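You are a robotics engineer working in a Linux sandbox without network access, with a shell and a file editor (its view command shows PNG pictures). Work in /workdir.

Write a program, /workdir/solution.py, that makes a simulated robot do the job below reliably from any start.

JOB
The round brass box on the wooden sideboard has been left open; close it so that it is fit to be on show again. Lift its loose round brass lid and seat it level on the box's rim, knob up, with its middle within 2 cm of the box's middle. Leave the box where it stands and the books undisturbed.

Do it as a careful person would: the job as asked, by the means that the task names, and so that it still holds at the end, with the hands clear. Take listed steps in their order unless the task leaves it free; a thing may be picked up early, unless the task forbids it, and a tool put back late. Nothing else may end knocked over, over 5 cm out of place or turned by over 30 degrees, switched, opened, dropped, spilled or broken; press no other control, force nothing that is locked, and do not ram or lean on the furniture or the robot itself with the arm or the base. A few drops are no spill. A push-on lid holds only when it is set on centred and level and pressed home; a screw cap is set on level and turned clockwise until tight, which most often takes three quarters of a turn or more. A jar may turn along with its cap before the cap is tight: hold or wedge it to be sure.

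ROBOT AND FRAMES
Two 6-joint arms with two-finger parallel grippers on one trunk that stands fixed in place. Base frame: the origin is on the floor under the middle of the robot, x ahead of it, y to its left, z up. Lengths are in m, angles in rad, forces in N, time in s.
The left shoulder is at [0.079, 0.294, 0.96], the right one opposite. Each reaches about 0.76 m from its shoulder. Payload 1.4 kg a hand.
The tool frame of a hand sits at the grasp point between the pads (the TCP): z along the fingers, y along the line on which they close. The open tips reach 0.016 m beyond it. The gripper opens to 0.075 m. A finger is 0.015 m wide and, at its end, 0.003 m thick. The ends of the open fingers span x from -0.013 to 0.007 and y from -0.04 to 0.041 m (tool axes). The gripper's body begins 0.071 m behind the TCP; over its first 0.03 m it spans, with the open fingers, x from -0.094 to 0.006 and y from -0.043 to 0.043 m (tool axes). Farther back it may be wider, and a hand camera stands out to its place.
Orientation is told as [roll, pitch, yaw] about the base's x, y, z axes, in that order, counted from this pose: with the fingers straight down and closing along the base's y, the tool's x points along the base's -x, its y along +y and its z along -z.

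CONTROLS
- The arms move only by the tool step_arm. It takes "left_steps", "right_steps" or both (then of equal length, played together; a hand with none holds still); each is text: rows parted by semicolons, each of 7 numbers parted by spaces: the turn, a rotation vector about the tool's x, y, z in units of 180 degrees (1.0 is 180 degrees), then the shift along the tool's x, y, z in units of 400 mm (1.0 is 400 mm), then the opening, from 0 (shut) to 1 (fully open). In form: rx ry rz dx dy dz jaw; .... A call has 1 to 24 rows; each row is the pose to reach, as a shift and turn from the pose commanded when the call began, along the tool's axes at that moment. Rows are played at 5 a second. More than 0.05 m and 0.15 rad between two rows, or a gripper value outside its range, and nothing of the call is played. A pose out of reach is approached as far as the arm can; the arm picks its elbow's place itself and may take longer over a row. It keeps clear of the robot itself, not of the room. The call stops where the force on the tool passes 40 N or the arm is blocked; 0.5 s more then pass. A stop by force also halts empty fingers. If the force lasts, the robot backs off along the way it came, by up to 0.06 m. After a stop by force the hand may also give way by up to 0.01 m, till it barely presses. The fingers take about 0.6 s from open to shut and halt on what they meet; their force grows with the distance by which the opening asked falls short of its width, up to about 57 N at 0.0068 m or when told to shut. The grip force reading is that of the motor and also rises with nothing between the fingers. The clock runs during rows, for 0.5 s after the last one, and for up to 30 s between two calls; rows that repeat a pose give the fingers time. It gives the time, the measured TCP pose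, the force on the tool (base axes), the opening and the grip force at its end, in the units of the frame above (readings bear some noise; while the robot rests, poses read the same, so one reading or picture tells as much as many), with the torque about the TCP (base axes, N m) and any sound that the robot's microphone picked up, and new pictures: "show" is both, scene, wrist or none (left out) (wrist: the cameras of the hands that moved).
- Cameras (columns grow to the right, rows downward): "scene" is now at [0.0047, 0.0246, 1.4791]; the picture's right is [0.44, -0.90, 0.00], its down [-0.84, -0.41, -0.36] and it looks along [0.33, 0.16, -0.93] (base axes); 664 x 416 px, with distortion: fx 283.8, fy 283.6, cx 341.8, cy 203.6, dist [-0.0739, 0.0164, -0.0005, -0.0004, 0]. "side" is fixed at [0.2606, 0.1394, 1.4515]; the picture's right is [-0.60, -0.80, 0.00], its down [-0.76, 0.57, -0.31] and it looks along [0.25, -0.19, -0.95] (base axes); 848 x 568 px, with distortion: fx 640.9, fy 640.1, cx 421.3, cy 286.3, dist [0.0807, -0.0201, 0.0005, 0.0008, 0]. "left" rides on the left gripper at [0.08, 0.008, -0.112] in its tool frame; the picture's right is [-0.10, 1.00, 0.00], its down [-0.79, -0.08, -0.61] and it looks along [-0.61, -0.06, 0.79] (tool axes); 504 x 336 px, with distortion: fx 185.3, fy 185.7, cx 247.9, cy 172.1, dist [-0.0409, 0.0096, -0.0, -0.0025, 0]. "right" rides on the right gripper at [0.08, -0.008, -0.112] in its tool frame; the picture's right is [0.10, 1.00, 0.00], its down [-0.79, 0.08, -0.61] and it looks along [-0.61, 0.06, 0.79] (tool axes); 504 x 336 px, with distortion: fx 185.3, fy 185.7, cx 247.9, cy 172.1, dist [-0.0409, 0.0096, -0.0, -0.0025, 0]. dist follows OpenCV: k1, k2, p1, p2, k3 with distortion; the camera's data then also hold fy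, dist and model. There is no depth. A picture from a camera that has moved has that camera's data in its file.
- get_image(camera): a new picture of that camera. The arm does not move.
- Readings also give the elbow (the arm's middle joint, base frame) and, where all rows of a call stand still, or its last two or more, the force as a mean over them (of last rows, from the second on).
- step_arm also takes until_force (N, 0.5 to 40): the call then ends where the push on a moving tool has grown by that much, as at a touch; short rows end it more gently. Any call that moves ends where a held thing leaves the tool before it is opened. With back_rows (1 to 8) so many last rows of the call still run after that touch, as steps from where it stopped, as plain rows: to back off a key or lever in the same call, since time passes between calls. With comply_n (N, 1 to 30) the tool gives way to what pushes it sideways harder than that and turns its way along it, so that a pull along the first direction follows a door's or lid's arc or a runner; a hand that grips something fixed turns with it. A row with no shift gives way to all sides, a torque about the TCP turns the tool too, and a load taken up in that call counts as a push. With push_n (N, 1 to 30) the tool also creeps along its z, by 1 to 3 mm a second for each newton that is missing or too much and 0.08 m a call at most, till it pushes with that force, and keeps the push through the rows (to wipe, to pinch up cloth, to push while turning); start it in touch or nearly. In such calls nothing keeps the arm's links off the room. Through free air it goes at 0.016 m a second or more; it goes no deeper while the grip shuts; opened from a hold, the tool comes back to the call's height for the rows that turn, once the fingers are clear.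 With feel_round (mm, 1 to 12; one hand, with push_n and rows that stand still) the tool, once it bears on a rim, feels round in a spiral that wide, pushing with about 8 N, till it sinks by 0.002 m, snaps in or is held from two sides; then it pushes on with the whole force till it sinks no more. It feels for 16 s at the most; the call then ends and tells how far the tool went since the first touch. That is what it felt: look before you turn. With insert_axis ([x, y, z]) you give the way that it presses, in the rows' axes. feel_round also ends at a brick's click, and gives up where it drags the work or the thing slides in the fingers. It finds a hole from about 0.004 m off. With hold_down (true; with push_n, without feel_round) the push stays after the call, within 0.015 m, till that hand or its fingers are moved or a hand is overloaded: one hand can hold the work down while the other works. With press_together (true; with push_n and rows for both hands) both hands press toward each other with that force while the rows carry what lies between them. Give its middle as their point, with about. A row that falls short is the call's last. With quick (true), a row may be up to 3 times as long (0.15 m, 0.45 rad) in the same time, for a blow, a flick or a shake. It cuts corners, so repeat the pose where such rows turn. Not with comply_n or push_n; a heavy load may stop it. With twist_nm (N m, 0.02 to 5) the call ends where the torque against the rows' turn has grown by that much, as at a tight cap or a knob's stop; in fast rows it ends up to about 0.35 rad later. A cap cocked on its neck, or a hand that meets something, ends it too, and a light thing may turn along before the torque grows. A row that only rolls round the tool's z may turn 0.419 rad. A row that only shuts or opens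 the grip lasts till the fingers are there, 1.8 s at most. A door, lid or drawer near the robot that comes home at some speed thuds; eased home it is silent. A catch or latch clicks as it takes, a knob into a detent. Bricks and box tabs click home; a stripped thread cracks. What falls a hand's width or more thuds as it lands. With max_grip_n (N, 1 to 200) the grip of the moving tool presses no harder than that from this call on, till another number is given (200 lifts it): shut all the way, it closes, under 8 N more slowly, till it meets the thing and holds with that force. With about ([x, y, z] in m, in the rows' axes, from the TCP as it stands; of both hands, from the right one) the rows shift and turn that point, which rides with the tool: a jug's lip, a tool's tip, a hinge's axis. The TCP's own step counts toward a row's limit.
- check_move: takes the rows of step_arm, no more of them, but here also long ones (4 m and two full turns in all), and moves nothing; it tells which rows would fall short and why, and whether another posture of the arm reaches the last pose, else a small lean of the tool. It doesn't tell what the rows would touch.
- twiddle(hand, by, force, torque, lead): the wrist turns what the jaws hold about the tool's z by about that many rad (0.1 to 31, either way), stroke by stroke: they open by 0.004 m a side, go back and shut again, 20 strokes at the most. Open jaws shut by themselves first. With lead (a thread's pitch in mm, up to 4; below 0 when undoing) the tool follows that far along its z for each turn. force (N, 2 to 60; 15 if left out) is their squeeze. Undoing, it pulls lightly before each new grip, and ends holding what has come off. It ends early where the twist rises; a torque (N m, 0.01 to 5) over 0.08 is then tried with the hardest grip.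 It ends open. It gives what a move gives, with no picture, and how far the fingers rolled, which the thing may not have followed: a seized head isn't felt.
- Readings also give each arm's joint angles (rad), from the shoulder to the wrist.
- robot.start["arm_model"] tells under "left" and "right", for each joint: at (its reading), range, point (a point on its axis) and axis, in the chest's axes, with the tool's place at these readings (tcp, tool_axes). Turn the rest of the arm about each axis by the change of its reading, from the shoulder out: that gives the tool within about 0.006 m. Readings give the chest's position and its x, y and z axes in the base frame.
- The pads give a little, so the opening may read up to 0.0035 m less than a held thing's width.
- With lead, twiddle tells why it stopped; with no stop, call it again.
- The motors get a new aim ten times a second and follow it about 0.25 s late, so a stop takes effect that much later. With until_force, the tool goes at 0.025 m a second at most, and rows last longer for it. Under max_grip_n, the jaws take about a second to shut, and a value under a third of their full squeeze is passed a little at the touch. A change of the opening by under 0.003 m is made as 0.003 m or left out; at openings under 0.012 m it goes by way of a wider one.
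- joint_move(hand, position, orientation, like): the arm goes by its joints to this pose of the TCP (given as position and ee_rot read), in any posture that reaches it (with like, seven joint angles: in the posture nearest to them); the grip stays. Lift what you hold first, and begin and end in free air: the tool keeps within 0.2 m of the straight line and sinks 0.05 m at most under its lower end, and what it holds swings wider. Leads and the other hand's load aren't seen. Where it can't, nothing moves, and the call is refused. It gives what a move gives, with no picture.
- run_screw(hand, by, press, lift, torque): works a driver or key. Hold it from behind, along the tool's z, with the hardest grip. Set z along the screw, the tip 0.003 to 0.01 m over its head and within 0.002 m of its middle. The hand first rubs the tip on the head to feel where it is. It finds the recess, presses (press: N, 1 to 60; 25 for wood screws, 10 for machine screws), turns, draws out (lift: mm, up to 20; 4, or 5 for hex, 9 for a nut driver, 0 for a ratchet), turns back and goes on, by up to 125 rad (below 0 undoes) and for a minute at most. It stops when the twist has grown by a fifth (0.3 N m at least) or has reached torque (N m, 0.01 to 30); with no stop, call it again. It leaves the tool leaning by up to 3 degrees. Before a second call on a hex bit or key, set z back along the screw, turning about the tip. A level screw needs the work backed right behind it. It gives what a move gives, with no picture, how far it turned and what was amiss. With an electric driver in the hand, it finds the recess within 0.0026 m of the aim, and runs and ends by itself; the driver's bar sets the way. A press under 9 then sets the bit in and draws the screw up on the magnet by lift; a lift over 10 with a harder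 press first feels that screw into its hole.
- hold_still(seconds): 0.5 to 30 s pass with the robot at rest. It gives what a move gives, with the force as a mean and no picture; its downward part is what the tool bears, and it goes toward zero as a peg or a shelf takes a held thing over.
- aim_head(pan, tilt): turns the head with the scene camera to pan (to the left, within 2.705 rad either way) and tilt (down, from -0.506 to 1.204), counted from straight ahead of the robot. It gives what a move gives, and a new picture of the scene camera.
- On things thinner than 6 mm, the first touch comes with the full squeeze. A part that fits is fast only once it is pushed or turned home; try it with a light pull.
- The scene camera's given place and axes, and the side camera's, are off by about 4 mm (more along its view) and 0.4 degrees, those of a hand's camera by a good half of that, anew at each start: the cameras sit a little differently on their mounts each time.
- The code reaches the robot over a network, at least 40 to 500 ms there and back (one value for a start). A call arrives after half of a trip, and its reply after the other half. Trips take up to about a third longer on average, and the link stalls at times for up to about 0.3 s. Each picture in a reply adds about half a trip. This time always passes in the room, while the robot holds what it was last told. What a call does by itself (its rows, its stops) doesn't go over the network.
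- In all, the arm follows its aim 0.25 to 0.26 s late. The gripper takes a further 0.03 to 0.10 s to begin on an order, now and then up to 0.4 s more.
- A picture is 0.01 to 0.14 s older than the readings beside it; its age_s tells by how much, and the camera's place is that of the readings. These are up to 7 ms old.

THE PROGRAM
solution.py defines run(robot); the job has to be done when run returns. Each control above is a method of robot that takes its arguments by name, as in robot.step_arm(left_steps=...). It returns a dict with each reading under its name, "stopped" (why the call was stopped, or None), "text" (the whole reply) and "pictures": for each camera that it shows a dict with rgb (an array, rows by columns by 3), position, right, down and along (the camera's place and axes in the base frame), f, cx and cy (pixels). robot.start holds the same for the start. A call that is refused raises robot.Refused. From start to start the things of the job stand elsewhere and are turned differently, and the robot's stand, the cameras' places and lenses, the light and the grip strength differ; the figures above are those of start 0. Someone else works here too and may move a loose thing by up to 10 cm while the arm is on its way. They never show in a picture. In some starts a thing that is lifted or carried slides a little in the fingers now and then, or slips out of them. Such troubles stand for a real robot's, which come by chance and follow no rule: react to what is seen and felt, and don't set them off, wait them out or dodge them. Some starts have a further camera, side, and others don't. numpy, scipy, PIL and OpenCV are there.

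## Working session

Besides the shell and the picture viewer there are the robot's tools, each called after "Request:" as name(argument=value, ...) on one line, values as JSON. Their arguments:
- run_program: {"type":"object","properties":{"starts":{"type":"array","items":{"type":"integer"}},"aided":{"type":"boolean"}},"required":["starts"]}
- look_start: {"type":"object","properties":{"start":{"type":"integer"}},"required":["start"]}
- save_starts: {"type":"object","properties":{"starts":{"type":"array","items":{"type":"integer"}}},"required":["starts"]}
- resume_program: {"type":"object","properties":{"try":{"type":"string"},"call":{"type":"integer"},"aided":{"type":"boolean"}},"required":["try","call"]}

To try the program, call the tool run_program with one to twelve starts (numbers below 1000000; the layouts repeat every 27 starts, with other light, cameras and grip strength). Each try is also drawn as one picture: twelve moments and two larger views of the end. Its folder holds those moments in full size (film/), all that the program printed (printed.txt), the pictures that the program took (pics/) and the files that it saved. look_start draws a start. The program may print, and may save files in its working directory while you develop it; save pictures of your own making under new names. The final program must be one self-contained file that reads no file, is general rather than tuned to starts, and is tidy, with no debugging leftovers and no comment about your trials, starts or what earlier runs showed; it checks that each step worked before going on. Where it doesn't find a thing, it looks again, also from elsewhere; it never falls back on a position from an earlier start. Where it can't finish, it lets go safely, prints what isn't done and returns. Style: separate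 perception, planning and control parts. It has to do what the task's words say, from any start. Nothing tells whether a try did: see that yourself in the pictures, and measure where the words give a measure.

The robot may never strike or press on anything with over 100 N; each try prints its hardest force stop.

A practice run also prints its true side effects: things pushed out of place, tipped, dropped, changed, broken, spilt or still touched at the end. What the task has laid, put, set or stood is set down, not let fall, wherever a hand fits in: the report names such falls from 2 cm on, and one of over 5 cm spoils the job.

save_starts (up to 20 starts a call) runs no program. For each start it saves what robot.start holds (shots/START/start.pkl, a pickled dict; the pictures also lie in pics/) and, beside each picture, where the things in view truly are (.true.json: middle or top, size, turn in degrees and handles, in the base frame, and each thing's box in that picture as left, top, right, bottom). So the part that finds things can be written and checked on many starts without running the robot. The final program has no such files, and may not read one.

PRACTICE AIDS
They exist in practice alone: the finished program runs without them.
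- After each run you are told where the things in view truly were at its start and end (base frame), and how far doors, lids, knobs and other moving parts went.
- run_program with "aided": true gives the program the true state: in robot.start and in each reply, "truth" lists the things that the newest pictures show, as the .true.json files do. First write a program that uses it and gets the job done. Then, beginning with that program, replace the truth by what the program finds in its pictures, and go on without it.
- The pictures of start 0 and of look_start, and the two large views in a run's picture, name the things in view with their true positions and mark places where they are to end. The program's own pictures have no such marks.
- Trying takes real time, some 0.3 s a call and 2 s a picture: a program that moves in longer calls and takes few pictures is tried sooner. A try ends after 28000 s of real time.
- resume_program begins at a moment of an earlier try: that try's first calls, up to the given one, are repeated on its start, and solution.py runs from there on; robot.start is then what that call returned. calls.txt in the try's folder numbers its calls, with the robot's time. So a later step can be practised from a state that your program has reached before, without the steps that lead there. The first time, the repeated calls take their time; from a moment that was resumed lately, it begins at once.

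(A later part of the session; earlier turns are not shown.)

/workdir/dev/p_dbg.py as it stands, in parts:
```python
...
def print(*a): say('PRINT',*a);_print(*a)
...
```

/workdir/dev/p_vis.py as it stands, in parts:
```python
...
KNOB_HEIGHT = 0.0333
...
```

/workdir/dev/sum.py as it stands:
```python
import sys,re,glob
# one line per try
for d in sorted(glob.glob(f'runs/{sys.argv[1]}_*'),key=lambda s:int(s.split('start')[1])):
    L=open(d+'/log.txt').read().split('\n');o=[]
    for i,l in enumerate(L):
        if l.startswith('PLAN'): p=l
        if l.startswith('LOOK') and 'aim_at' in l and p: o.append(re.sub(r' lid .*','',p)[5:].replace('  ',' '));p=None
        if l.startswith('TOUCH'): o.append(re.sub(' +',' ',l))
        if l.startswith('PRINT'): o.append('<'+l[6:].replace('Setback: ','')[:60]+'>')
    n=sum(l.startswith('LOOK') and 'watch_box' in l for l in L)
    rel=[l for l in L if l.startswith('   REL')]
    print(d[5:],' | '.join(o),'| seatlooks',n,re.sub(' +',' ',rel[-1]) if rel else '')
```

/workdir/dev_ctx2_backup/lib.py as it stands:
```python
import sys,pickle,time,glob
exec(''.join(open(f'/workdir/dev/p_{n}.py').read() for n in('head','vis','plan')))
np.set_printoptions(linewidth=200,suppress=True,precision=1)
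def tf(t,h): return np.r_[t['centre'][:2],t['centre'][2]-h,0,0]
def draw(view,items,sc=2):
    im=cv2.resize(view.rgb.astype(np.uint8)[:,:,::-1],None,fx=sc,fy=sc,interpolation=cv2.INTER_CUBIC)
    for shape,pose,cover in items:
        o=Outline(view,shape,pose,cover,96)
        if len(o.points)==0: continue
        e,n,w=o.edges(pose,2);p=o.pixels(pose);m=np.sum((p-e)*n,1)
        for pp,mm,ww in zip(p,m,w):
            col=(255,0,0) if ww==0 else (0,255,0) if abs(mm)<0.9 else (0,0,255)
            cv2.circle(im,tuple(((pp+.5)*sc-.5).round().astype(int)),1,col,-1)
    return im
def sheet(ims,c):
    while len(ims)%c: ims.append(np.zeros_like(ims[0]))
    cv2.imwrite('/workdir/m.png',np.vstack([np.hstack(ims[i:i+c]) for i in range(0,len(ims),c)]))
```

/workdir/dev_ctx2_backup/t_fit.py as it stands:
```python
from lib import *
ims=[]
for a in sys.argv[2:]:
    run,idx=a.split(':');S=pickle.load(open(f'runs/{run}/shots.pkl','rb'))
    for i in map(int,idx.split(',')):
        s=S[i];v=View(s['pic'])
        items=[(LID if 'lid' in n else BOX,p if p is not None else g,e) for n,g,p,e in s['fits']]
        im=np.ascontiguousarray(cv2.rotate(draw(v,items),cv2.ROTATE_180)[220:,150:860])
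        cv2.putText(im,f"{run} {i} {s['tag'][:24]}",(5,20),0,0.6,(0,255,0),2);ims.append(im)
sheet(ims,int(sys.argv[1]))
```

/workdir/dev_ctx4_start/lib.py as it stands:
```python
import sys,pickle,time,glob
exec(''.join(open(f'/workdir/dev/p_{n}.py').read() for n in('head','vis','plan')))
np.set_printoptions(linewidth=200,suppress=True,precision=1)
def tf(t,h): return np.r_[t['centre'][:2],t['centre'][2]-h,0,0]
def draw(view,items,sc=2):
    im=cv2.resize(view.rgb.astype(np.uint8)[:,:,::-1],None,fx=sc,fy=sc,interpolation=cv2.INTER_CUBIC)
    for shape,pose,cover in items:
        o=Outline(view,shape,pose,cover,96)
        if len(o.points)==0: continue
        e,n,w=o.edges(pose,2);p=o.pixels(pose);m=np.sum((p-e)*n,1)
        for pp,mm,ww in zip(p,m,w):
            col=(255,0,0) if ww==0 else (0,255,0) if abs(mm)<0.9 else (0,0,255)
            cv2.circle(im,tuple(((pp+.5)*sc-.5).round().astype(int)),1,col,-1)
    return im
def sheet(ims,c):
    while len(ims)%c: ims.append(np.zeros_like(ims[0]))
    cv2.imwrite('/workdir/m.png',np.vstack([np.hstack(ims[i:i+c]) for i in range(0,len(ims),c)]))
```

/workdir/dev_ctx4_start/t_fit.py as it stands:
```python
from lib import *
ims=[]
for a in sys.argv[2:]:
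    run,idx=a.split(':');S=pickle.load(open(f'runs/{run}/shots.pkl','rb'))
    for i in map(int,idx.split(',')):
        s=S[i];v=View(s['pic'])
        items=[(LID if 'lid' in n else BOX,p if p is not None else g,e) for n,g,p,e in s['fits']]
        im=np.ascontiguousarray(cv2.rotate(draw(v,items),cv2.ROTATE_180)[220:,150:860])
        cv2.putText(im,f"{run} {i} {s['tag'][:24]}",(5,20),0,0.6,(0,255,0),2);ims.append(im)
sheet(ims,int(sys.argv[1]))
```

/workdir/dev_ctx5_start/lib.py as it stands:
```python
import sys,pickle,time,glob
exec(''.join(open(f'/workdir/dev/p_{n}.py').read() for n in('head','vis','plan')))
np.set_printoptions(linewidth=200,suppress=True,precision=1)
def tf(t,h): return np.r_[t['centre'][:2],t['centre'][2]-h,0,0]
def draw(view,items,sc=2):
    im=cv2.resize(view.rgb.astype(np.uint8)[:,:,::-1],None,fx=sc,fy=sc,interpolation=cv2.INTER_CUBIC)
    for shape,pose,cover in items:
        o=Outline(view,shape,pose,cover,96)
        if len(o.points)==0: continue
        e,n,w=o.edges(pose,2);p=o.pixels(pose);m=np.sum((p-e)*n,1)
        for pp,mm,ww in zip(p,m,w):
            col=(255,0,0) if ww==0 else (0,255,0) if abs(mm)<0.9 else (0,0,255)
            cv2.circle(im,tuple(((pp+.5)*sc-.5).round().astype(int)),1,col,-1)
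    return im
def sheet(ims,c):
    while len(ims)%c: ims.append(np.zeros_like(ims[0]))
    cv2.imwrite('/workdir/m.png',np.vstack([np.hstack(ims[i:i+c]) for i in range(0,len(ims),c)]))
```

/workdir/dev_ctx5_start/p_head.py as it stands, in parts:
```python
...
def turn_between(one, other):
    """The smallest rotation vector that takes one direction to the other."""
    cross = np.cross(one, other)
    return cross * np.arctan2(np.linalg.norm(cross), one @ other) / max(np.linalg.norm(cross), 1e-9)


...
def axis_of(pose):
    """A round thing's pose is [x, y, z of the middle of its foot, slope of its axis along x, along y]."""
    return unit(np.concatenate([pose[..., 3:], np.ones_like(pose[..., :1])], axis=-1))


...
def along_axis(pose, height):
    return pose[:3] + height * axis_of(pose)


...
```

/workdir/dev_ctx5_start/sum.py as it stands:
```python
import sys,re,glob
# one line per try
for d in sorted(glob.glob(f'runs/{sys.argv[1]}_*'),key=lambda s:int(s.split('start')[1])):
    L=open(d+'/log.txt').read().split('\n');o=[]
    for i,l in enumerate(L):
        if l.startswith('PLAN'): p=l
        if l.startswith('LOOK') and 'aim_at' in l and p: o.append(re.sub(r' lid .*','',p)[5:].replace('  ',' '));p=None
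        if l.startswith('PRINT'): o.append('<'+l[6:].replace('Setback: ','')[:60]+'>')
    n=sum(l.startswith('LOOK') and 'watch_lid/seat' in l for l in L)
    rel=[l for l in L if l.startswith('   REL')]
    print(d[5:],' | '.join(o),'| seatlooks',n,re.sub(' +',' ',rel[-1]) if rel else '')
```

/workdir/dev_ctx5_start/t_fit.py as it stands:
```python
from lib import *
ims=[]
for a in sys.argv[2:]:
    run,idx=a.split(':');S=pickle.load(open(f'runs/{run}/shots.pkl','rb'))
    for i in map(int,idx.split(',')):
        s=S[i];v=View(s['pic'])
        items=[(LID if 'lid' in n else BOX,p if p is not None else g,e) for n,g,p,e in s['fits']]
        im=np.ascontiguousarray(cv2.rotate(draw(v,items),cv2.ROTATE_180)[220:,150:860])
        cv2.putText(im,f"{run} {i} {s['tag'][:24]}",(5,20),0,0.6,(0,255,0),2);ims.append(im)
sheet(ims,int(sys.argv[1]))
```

Request:
run_program(starts=[33,60,106,4,15,7], aided=true)

```text
start 33: the program ran to its end; ended at 144 s after 67 calls; force stops 0; side effects: none; picture: runs/031_start33/film.png
truly, at the start (base frame, m): brass lid middle [0.649, 0.155, 0.58], turned -137.0 degrees; round brass box middle [0.711, -0.078, 0.582], turned 131.0 degrees; Paper book middle [0.315, 0.385, 0.626], turned -48.0 degrees; Quiet Rooms book middle [0.351, 0.378, 0.601], turned -39.0 degrees; Ferns book middle [0.312, 0.409, 0.651], turned -43.0 degrees; Stone book middle [0.365, 0.378, 0.574], turned -45.0 degrees; far top sideboard drawer middle [0.437, 0.284, 0.426], slid to 0.0 (shut 0.0, open 0.3)
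truly, at the end (base frame, m): brass lid middle [0.709, -0.076, 0.62], turned -155.0 degrees; round brass box middle [0.711, -0.078, 0.582], turned 131.0 degrees; Ferns book middle [0.312, 0.409, 0.651], turned -43.0 degrees; Paper book middle [0.315, 0.385, 0.626], turned -48.0 degrees; Quiet Rooms book middle [0.351, 0.378, 0.601], turned -39.0 degrees; Stone book middle [0.365, 0.378, 0.574], turned -45.0 degrees
truly, parts that move: far top sideboard drawer slides from 0 (shut) to 300 (open) mm: 0 at the start, 0 to 0 on the way, 0 at the end; near top sideboard drawer slides from 0 (shut) to 300 (open) mm: 0 at the start, 0 to 0 on the way, 0 at the end; near middle sideboard drawer slides from 0 (shut) to 300 (open) mm: 0 at the start, 0 to 0 on the way, 0 at the end; far middle sideboard drawer slides from 0 (shut) to 300 (open) mm: 0 at the start, 0 to 0 on the way, 0 at the end
The box is closed.

start 60: the program ran to its end; ended at 211 s after 80 calls; force stops 0; side effects: none; picture: runs/031_start60/film.png
truly, at the start (base frame, m): brass lid middle [0.649, 0.155, 0.58], turned -137.0 degrees; round brass box middle [0.711, -0.078, 0.582], turned 131.0 degrees; Paper book middle [0.315, 0.385, 0.626], turned -48.0 degrees; Ferns book middle [0.312, 0.409, 0.651], turned -43.0 degrees; Quiet Rooms book middle [0.351, 0.378, 0.601], turned -39.0 degrees; Stone book middle [0.365, 0.378, 0.574], turned -45.0 degrees; far top sideboard drawer middle [0.437, 0.284, 0.426], slid to 0.0 (shut 0.0, open 0.3)
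truly, at the end (base frame, m): brass lid middle [0.707, -0.078, 0.62], turned -159.0 degrees; round brass box middle [0.711, -0.078, 0.582], turned 131.0 degrees; Ferns book middle [0.312, 0.409, 0.651], turned -43.0 degrees; Paper book middle [0.315, 0.385, 0.626], turned -48.0 degrees; Quiet Rooms book middle [0.351, 0.378, 0.601], turned -39.0 degrees; Stone book middle [0.365, 0.378, 0.574], turned -45.0 degrees
truly, parts that move: far top sideboard drawer slides from 0 (shut) to 300 (open) mm: 0 at the start, 0 to 0 on the way, 0 at the end; near top sideboard drawer slides from 0 (shut) to 300 (open) mm: 0 at the start, 0 to 0 on the way, 0 at the end; near middle sideboard drawer slides from 0 (shut) to 300 (open) mm: 0 at the start, 0 to 0 on the way, 0 at the end; far middle sideboard drawer slides from 0 (shut) to 300 (open) mm: 0 at the start, 0 to 0 on the way, 0 at the end
Setback: the lid has moved.
The box is closed.

start 106: the program ran to its end; ended at 350 s after 148 calls; force stops 0; side effects: none; picture: runs/031_start106/film.png
truly, at the start (base frame, m): brass lid middle [0.556, 0.154, 0.58], turned -24.0 degrees; round brass box middle [0.709, -0.029, 0.582], turned -62.0 degrees; Ferns book middle [0.345, 0.444, 0.651], turned -43.0 degrees; Paper book middle [0.349, 0.419, 0.626], turned -48.0 degrees; Quiet Rooms book middle [0.384, 0.412, 0.601], turned -39.0 degrees; Stone book middle [0.398, 0.412, 0.574], turned -45.0 degrees
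truly, at the end (base frame, m): brass lid middle [0.71, -0.028, 0.62], turned -49.0 degrees; round brass box middle [0.709, -0.029, 0.582], turned -62.0 degrees; Ferns book middle [0.345, 0.444, 0.651], turned -43.0 degrees; Paper book middle [0.349, 0.419, 0.626], turned -48.0 degrees; Quiet Rooms book middle [0.384, 0.412, 0.601], turned -39.0 degrees; Stone book middle [0.398, 0.412, 0.574], turned -45.0 degrees; far top sideboard drawer middle [0.401, 0.32, 0.426], slid to 0.0 (shut 0.0, open 0.3)
truly, parts that move: far top sideboard drawer slides from 0 (shut) to 300 (open) mm: 0 at the start, 0 to 0 on the way, 0 at the end; near top sideboard drawer slides from 0 (shut) to 300 (open) mm: 0 at the start, 0 to 0 on the way, 0 at the end; near middle sideboard drawer slides from 0 (shut) to 300 (open) mm: 0 at the start, 0 to 0 on the way, 0 at the end; far middle sideboard drawer slides from 0 (shut) to 300 (open) mm: 0 at the start, 0 to 0 on the way, 0 at the end
Setback: the lid has moved.
Setback: left arm: stopped in row 6 (left hand): the held thing left the tool; the commanded pose is now the measured one.
Setback: left arm: stopped in row 7 (left hand): the held thing left the tool; the commanded pose is now the measured one.
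The box is closed.

start 4: the program ran to its end; ended at 86 s after 40 calls; force stops 0; side effects: none; picture: runs/031_start4/film.png
truly, at the start (base frame, m): brass lid middle [0.496, 0.189, 0.58], turned 53.0 degrees; round brass box middle [0.608, -0.027, 0.582], turned -23.0 degrees; Quiet Rooms book middle [0.266, 0.392, 0.601], turned -39.0 degrees; Stone book middle [0.28, 0.392, 0.574], turned -45.0 degrees; Paper book middle [0.231, 0.399, 0.626], turned -48.0 degrees; Ferns book middle [0.227, 0.424, 0.651], turned -43.0 degrees; far top sideboard drawer middle [0.401, 0.249, 0.426], slid to 0.0 (shut 0.0, open 0.3)
truly, at the end (base frame, m): brass lid middle [0.61, -0.026, 0.62], turned 17.0 degrees; round brass box middle [0.608, -0.027, 0.582], turned -23.0 degrees; Ferns book middle [0.227, 0.424, 0.651], turned -43.0 degrees; Paper book middle [0.231, 0.399, 0.626], turned -48.0 degrees; Quiet Rooms book middle [0.266, 0.392, 0.601], turned -39.0 degrees; Stone book middle [0.28, 0.392, 0.574], turned -45.0 degrees
truly, parts that move: far top sideboard drawer slides from 0 (shut) to 300 (open) mm: 0 at the start, 0 to 0 on the way, 0 at the end; near top sideboard drawer slides from 0 (shut) to 300 (open) mm: 0 at the start, 0 to 0 on the way, 0 at the end; far middle sideboard drawer slides from 0 (shut) to 300 (open) mm: 0 at the start, 0 to 0 on the way, 0 at the end; near middle sideboard drawer slides from 0 (shut) to 300 (open) mm: 0 at the start, 0 to 0 on the way, 0 at the end
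The box is closed.

start 15: the program ran to its end; ended at 77 s after 36 calls; force stops 0; side effects: none; picture: runs/031_start15/film.png
truly, at the start (base frame, m): brass lid middle [0.488, 0.206, 0.58], turned 25.0 degrees; round brass box middle [0.569, -0.056, 0.582], turned -41.0 degrees; Ferns book middle [0.231, 0.42, 0.651], turned -43.0 degrees; Paper book middle [0.234, 0.395, 0.626], turned -48.0 degrees; Quiet Rooms book middle [0.269, 0.388, 0.601], turned -39.0 degrees; Stone book middle [0.284, 0.388, 0.574], turned -45.0 degrees; far top sideboard drawer middle [0.366, 0.284, 0.426], slid to 0.0 (shut 0.0, open 0.3)
truly, at the end (base frame, m): brass lid middle [0.567, -0.056, 0.62], turned -17.0 degrees; round brass box middle [0.569, -0.056, 0.582], turned -41.0 degrees; Ferns book middle [0.231, 0.42, 0.651], turned -43.0 degrees; Paper book middle [0.234, 0.395, 0.626], turned -48.0 degrees; Quiet Rooms book middle [0.269, 0.388, 0.601], turned -39.0 degrees; Stone book middle [0.284, 0.388, 0.574], turned -45.0 degrees; far top sideboard drawer middle [0.366, 0.284, 0.426], slid to 0.0 (shut 0.0, open 0.3)
truly, parts that move: far top sideboard drawer slides from 0 (shut) to 300 (open) mm: 0 at the start, 0 to 0 on the way, 0 at the end; near top sideboard drawer slides from 0 (shut) to 300 (open) mm: 0 at the start, 0 to 0 on the way, 0 at the end; far middle sideboard drawer slides from 0 (shut) to 300 (open) mm: 0 at the start, 0 to 0 on the way, 0 at the end; near middle sideboard drawer slides from 0 (shut) to 300 (open) mm: 0 at the start, 0 to 0 on the way, 0 at the end
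The box is closed.

start 7: the program ran to its end; ended at 128 s after 57 calls; force stops 0; side effects: none; picture: runs/031_start7/film.png
truly, at the start (base frame, m): brass lid middle [0.544, 0.122, 0.58], turned -159.0 degrees; round brass box middle [0.687, -0.055, 0.582], turned 48.0 degrees; Quiet Rooms book middle [0.289, 0.317, 0.601], turned -39.0 degrees; Paper book middle [0.254, 0.325, 0.626], turned -48.0 degrees; Ferns book middle [0.25, 0.349, 0.651], turned -43.0 degrees; Stone book middle [0.303, 0.317, 0.574], turned -45.0 degrees; far top sideboard drawer middle [0.366, 0.284, 0.426], slid to 0.0 (shut 0.0, open 0.3)
truly, at the end (base frame, m): brass lid middle [0.688, -0.056, 0.62], turned -179.0 degrees; round brass box middle [0.687, -0.055, 0.582], turned 48.0 degrees; Ferns book middle [0.25, 0.349, 0.651], turned -43.0 degrees; Paper book middle [0.254, 0.325, 0.626], turned -48.0 degrees; Quiet Rooms book middle [0.289, 0.317, 0.601], turned -39.0 degrees; Stone book middle [0.303, 0.317, 0.574], turned -45.0 degrees; far top sideboard drawer middle [0.366, 0.284, 0.426], slid to 0.0 (shut 0.0, open 0.3)
truly, parts that move: far top sideboard drawer slides from 0 (shut) to 300 (open) mm: 0 at the start, 0 to 0 on the way, 0 at the end; near top sideboard drawer slides from 0 (shut) to 300 (open) mm: 0 at the start, 0 to 0 on the way, 0 at the end; near middle sideboard drawer slides from 0 (shut) to 300 (open) mm: 0 at the start, 0 to 0 on the way, 0 at the end; far middle sideboard drawer slides from 0 (shut) to 300 (open) mm: 0 at the start, 0 to 0 on the way, 0 at the end
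Setback: right arm: stopped in row 4 (right hand): the held thing left the tool; the commanded pose is now the measured one.
The box is closed.
```

```bash
cd /workdir; python dev/sum.py 031
```

```text
031_start4 left take 38/20/0 leave 38/0/1  | TOUCH True [-7.9 -5.6 4.9] | <The box is closed.> | seatlooks 5  REL [ 3.1 0.8 -1.4] slant [0.1 0.4]
031_start7 right take 52/0/0 leave 52/0/0  | <right arm: stopped in row 4 (right hand): the held thing lef> | right take 52/0/0 leave 52/0/0  | TOUCH True [-0.4 1.3 1.1] | <The box is closed.> | seatlooks 3  REL [ 1.1 -0.8 -0.5] slant [-0. 0.]
031_start15 left take 38/20/0 leave 38/0/0  | TOUCH True [-8. -7.8 5.1] | <The box is closed.> | seatlooks 4  REL [-0.9 -1.3 -1.4] slant [ 0. -0.]
031_start33 left take 38/0/0 leave 38/10/0 [548.6 124.4] | right take 58/0/0 leave 58/0/7  | TOUCH True [ 0.6 13.9 2.2] | <The box is closed.> | seatlooks 5  REL [-1.5 1.8 -0.8] slant [-0.1 -0.1]
031_start60 left take 36/0/1 leave 36/0/0 [547.8 124. ] | <the lid has moved.> | left take 48/0/0 leave 48/10/0 [544.3 124.2] | right take 58/0/0 leave 58/0/7  | TOUCH True [-0.8 1.7 4.1] | <The box is closed.> | seatlooks 4  REL [-1.9 0.1 -1. ] slant [-0.2 -0. ]
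031_start106 left take 30/0/0 leave 30/0/0 [548.2 138.7] | <the lid has moved.> | left take 30/0/0 leave 30/0/0 [555.7 133.6] | <left arm: stopped in row 6 (left hand): the held thing left > | left take 30/0/0 leave 30/0/0 [546.2 133.8] | <left arm: stopped in row 7 (left hand): the held thing left > | left take 30/0/0 leave 30/0/0 [555. 134.7] | right take 58/0/0 leave 58/0/15  | TOUCH False [12.9 31.9 18.1] | TOUCH True [-4.1 0.5 0.3] | <The box is closed.> | seatlooks 11  REL [ 2.1 1.4 -1.4] slant [0.2 0.1]
```

```bash
cd /workdir; grep -n LOOK runs/031_start106/log.txt | tail -16 | head -3; python dev/lg.py 031_start106 29 45 m | cut -c1-250; python dev/lg.py 031_start15 7 12 m | cut -c1-250
```

```text
149:LOOK 26 aim_at_knob/take/work_a_round lean 62.2/1.22
153:LOOK 27 aim_at_knob/take/work_a_round lean 62.7/1.18
157:LOOK 28 aim_at_knob/take/work_a_round lean 63.2/0.92
#29 watch_lid/carry/seat L62.0/1.02 T[552 131 569.5] t1 | lid m0.66 s[-4.2 -1 ] dg[0.1 -0.8 0.5]
    r t292 n27 [-1 1.1 0.3] dq [-342 150 -496 228 7 -6] eq [2 -14 32 -21 2 -2] el 0.55 w 0.0201
#30 watch_lid/watch_box/centre L68.8/0.55 T[14 3 30] t6 | lid m0.63 s[-10.8 -1.7] dg[0.2 -0.1 -0.4] | box m0.84 s[-5.2 -0.1] dg[-5.6 2.3 1 ] REL [13.1 3 30.7] slant [-5.6 -1.5]
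    r t296 n3 [-1.4 -0.2 -2.6] dq [0 16 -32 70 -10 10] eq [0 0 7 -2 -1 -2] el 0.53 w 0.0201
#31 watch_lid/watch_box/centre L65.4/0.53 T[3 1 16] t2 | lid m0.72 s[-7.4 -1 ] dg[-0.1 -0 0.5] | box m0.77 s[-5.1 0.1] dg[-4.7 3.4 0.6] REL [2.2 0.6 16.1] slant [-2.4 -1 ]
    r t298 n1 [2.6 1.5 3.6] dq [2 4 -7 -13 2 1] eq [2 3 -7 -13 0 -1] el 0.51 w 0.0201
#32 watch_lid/watch_box/centre L67.3/0.51 T[8 2 22] t4 | lid m0.70 s[-9.2 -1.7] dg[-0.1 0.2 -0.3] | box m0.85 s[-5.1 0.1] dg[-4.8 5.3 0.4] REL [7.1 3 22.6] slant [-4.1 -1.8]
    r t302 n1 [-7.1 -0.2 -14.8] dq [0 -6 20 -7 1 0] eq [0 11 24 -15 -1 0] el 0.56 w 0.0201
#33 watch_lid/watch_box/centre L65.8/0.56 T[0 -1 3] t2 | lid m0.66 s[-6.8 -0.7] dg[-0.8 -0.3 -0 ] | box m0.84 s[-5 0.2] dg[-7.5 4.8 2.1] REL [-0.4 -0.8 3 ] slant [-1.8 -0.9]
    r t304 n1 [0.5 0 0.7] dq [0 3 0 0 0 0] eq [0 -1 5 -11 0 0] el 0.56 w 0.0201
    r t307 n2 [2.5 0 3.5] dq [0 8 -5 11 0 0] eq [0 0 3 -23 0 0] el 0.56 w 0.0201
    r t309 n2 [4.1 0.7 8.2] dq [0 7 -3 23 0 0] eq [1 -12 14 -28 0 0] el 0.57 w 0.0201
#34 watch_lid/watch_box/is_seen_to_miss L66.3/0.57 T[0 -1 1] t0 | lid m0.52 s[-10.5 -5.4] dg[-12.8 14.8 20.2] | box m0.45 s[-5 0.1] dg[-9.7 4.3 0.4] REL [-12.3 14.8 21.4] slant [-5.5 -5.5]
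TOUCH False [12.9 31.9 18.1]
#35 watch_lid/watch_box/centre L66.3/0.57 T[0 -1 1] t0 | lid m0.61 s[-10.5 -5.4] dg[-0.1 0 -0 ] | box m0.47 s[-5 0.1] dg[-9.6 4.3 0.4] REL [-12.5 14.9 21.4] slant [-5.5 -5.5]
    r t314 n5 [-0.9 1.4 -0.6] dq [-18 39 -51 -58 13 -47] eq [1 -7 18 -12 -4 -5] el 0.54 w 0.0201
#36 watch_lid/watch_box/centre L70.4/0.54 T[13 -9 7] t5 | lid m0.53 s[-11.1 -5.6] dg[-4.4 -0.7 -8.5] | box m0.49 s[-5 0] dg[-6.9 1.7 0.5] REL [-4.8 5.5 19.3] slant [-6 -5.7]
    r t317 n3 [-0.1 0.3 0.1] dq [3 11 -12 -52 35 -36] eq [0 -3 3 3 -4 -1] el 0.53 w 0.0201
#37 watch_lid/watch_box/centre L73.2/0.53 T[22 -14 16] t9 | lid m0.42 s[-14.1 2.6] dg[17.9 -15.7 -9.3] | box m0.52 s[-5.2 0 ] dg[-8.3 4.4 0.7] REL [22.6 -15.1 17.9] slant [-8.9 2.6]
    r t321 n5 [2.3 -0.4 7.8] dq [13 -52 10 150 -43 89] eq [1 -19 14 -2 6 -5] el 0.55 w 0.0201
#38 watch_lid/watch_box/centre L67.3/0.55 T[8 1 21] t1 | lid m0.64 s[-6.7 -0.3] dg[0.6 0.2 0.5] | box m0.79 s[-5.2 -0 ] dg[-6.7 6.3 2.4] REL [6.3 0.9 22 ] slant [-1.5 -0.2]
    r t324 n2 [0.1 0.7 1.7] dq [1 22 -22 1 -5 5] eq [1 -8 10 -2 0 -1] el 0.54 w 0.0201
#39 watch_lid/watch_box/centre L67.3/0.54 T[7 2 19] t1 | lid m0.63 s[-6.6 -0.6] dg[-0 -0.3 -0.2] | box m0.79 s[-5.1 -0 ] dg[-7.2 6.4 0.3] REL [5.3 2.1 19.8] slant [-1.5 -0.5]
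    r t328 n7 [0.3 -0.4 0.4] dq [0 27 0 0 0 0] eq [-2 1 -3 1 -5 3] el 0.54 w 0.0201
    r t331 n2 [2.5 0.3 4.2] dq [2 6 3 -1 5 -3] eq [0 -1 -7 -2 -2 -2] el 0.53 w 0.0201
    r t333 n2 [4.9 0.4 7.9] dq [0 8 7 2 2 2] eq [0 -5 11 -44 -2 0] el 0.55 w 0.0201
#40 watch_lid/watch_box/is_seen_to_miss L67.3/0.55 T[1 1 0] t0 | lid m0.68 s[-3 0.3] dg[-0.9 -0.4 -2.8] | box m0.80 s[-4.8 0.2] dg[-9.7 5.1 -0.8] REL [0 0.3 -1.8] slant [1.8 0.2]
TOUCH True [-4.1 0.5 0.3]
    r t341 n9 [-3.7 -0.9 -7.9] dq [2 -448 580 -131 1 0] eq [-2 7 1 14 -1 0] el 1.15 w 0.0521
    r t345 n9 [3.6 2.1 1.5] dq [-23 -100 -173 760 -22 24] eq [4 9 -20 3 2 0] el 0.95 w 0.0521
#41 inspect L38.6/0.95 T[1 1 0] t0 | lid m0.86 s[-5.1 0.6] dg[2.4 0.4 -2 ] e[17.4 10.7 20.2] | box m0.90 s[-5.3 0.5] dg[0.3 -0.9 -0.6] e[20 10 21.8] REL [2.1 1.4 -1.4] slant [0.2 0.1]
    r t349 n1 [-0.6 -1.1 -0.9] dq [0 0 -4 1 1 2] eq [-2 5 -9 11 -1 1] el 0.94 w 0.0521
PRINT The box is closed.

#7 watch_lid/watch_box/centre L37.0/0.68 T[3 -3 17] t0 | lid m0.61 s[2.8 0.8] dg[-0.2 0.4 -0.2] | box m0.57 s[3.4 0.3] dg[3.8 -4.5 6.4] REL [3.8 -3.5 15.6] slant [-0.6 0.4]
    l t54 n1 [0.2 0.7 0.5] dq [-1 5 -9 -2 1 3] eq [-1 2 -7 6 -1 1] el 0.67 w 0.0202
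#8 watch_lid/watch_box/centre L37.3/0.67 T[4 -4 17] t1 | lid m0.62 s[2.6 1 ] dg[0.2 -0.1 0.2] | box m0.63 s[3.3 0.5] dg[4.8 -4 6.8] REL [5.1 -4.5 15.7] slant [-0.7 0.5]
    l t57 n6 [1.9 -0.3 2 ] dq [0 27 0 0 0 0] eq [0 -6 9 -13 -2 0] el 0.67 w 0.0202
    l t59 n2 [3.2 -0.9 4.7] dq [0 14 -9 13 2 0] eq [2 -5 -5 1 2 1] el 0.66 w 0.0202
    l t62 n2 [6.1 0.4 8.7] dq [-2 13 5 -1 -2 -1] eq [0 -13 0 -7 2 1] el 0.67 w 0.0202
#9 watch_lid/watch_box/is_seen_to_miss L36.1/0.67 T[-2 0 1] t0 | lid m0.58 s[3.2 0.5] dg[-0.2 -0.5 -0.3] | box m0.48 s[3.3 0.5] dg[0.4 -0.1 13.8] REL [3.5 -3.3 -8.1] slant [-0.1 -0 ]
TOUCH True [-8 -7.8 5.1]
    l t69 n9 [-0.3 1.6 0.8] dq [-3 -373 354 17 -1 -2] eq [-2 -4 6 -3 1 1] el 1.02 w 0.0522
    l t73 n7 [1 -0.8 -0 ] dq [19 -294 752 -490 40 -16] eq [0 2 -2 -4 -5 -2] el 1.77 w 0.0522
#10 inspect L38.2/1.77 T[-2 0 0] t0 | lid m0.77 s[3.2 0.4] dg[-0.7 -2.5 -1.5] e[-2 2.4 -12.6] | box m0.84 s[3.2 0.4] dg[0.2 -1.2 -0.1] e[-5.3 3.5 -11.2] REL [-0.9 -1.3 -1.4] slant [0 -0]
    l t76 n1 [-0 -0.3 0.4] dq [-1 1 0 -1 -2 -1] eq [1 -1 0 1 2 1] el 1.77 w 0.0522
PRINT The box is closed.
```

```bash
cd /workdir
cat > dev/t_held.py <<'E'
from lib import *
rows=[]
for d in sorted(glob.glob('runs/*/shots.pkl')):
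    if int(d[5:8]) not in (21,22) and int(d[5:8])<30: continue
    for i,s in enumerate(pickle.load(open(d,'rb'))):
        if 'watch_lid' not in s['tag']: continue
        for n,g,p,x in s['fits'][:1]:
            if p is None: print(d,i,'none');continue
            k=np.linalg.norm(along_axis(p,KNOB_HEIGHT)-along_axis(g,KNOB_HEIGHT))*1e3;a=np.degrees(np.linalg.norm(turn_between(axis_of(p),axis_of(g))))
            rows.append((k,a))
            if k>3 or a>3: print(d[5:-10],i,s['tag'],'knob %.1f turn %.1f'%(k,a))
print(len(rows),np.percentile(rows,[50,90],axis=0))
E
python dev/t_held.py; python dev/t_fit.py 2 031_start106:33,34,40 031_start15:9
```

```text
021_start11 12 watch_lid/carry/seat knob 3.2 turn 0.2
021_start11 13 watch_lid/carry/seat knob 1.2 turn 3.1
021_start25 17 watch_lid/carry/seat knob 3.9 turn 1.9
021_start25 18 watch_lid/seat/work_a_round knob 3.9 turn 2.0
021_start6 16 watch_lid/seat/work_a_round knob 4.7 turn 0.6
022_start52 7 watch_lid/carry/put_aside knob 3.6 turn 0.2
022_start52 15 watch_lid/carry/seat knob 4.9 turn 0.5
022_start52 16 watch_lid/seat/work_a_round knob 4.8 turn 0.4
031_start106 23 watch_lid/put_aside/work_a_round knob 4.6 turn 8.4
031_start106 34 watch_lid/watch_box/is_seen_to_miss knob 27.5 turn 5.4
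031_start106 36 watch_lid/watch_box/centre knob 8.3 turn 4.5
031_start106 37 watch_lid/watch_box/centre knob 23.6 turn 6.6
031_start106 40 watch_lid/watch_box/is_seen_to_miss knob 2.9 turn 3.7
031_start60 20 watch_lid/watch_box/is_seen_to_miss knob 6.6 turn 6.4
031_start7 11 watch_lid/carry/seat knob 3.2 turn 0.2
96 [[0.6 0.2]
 [3.8 1.5]]
```

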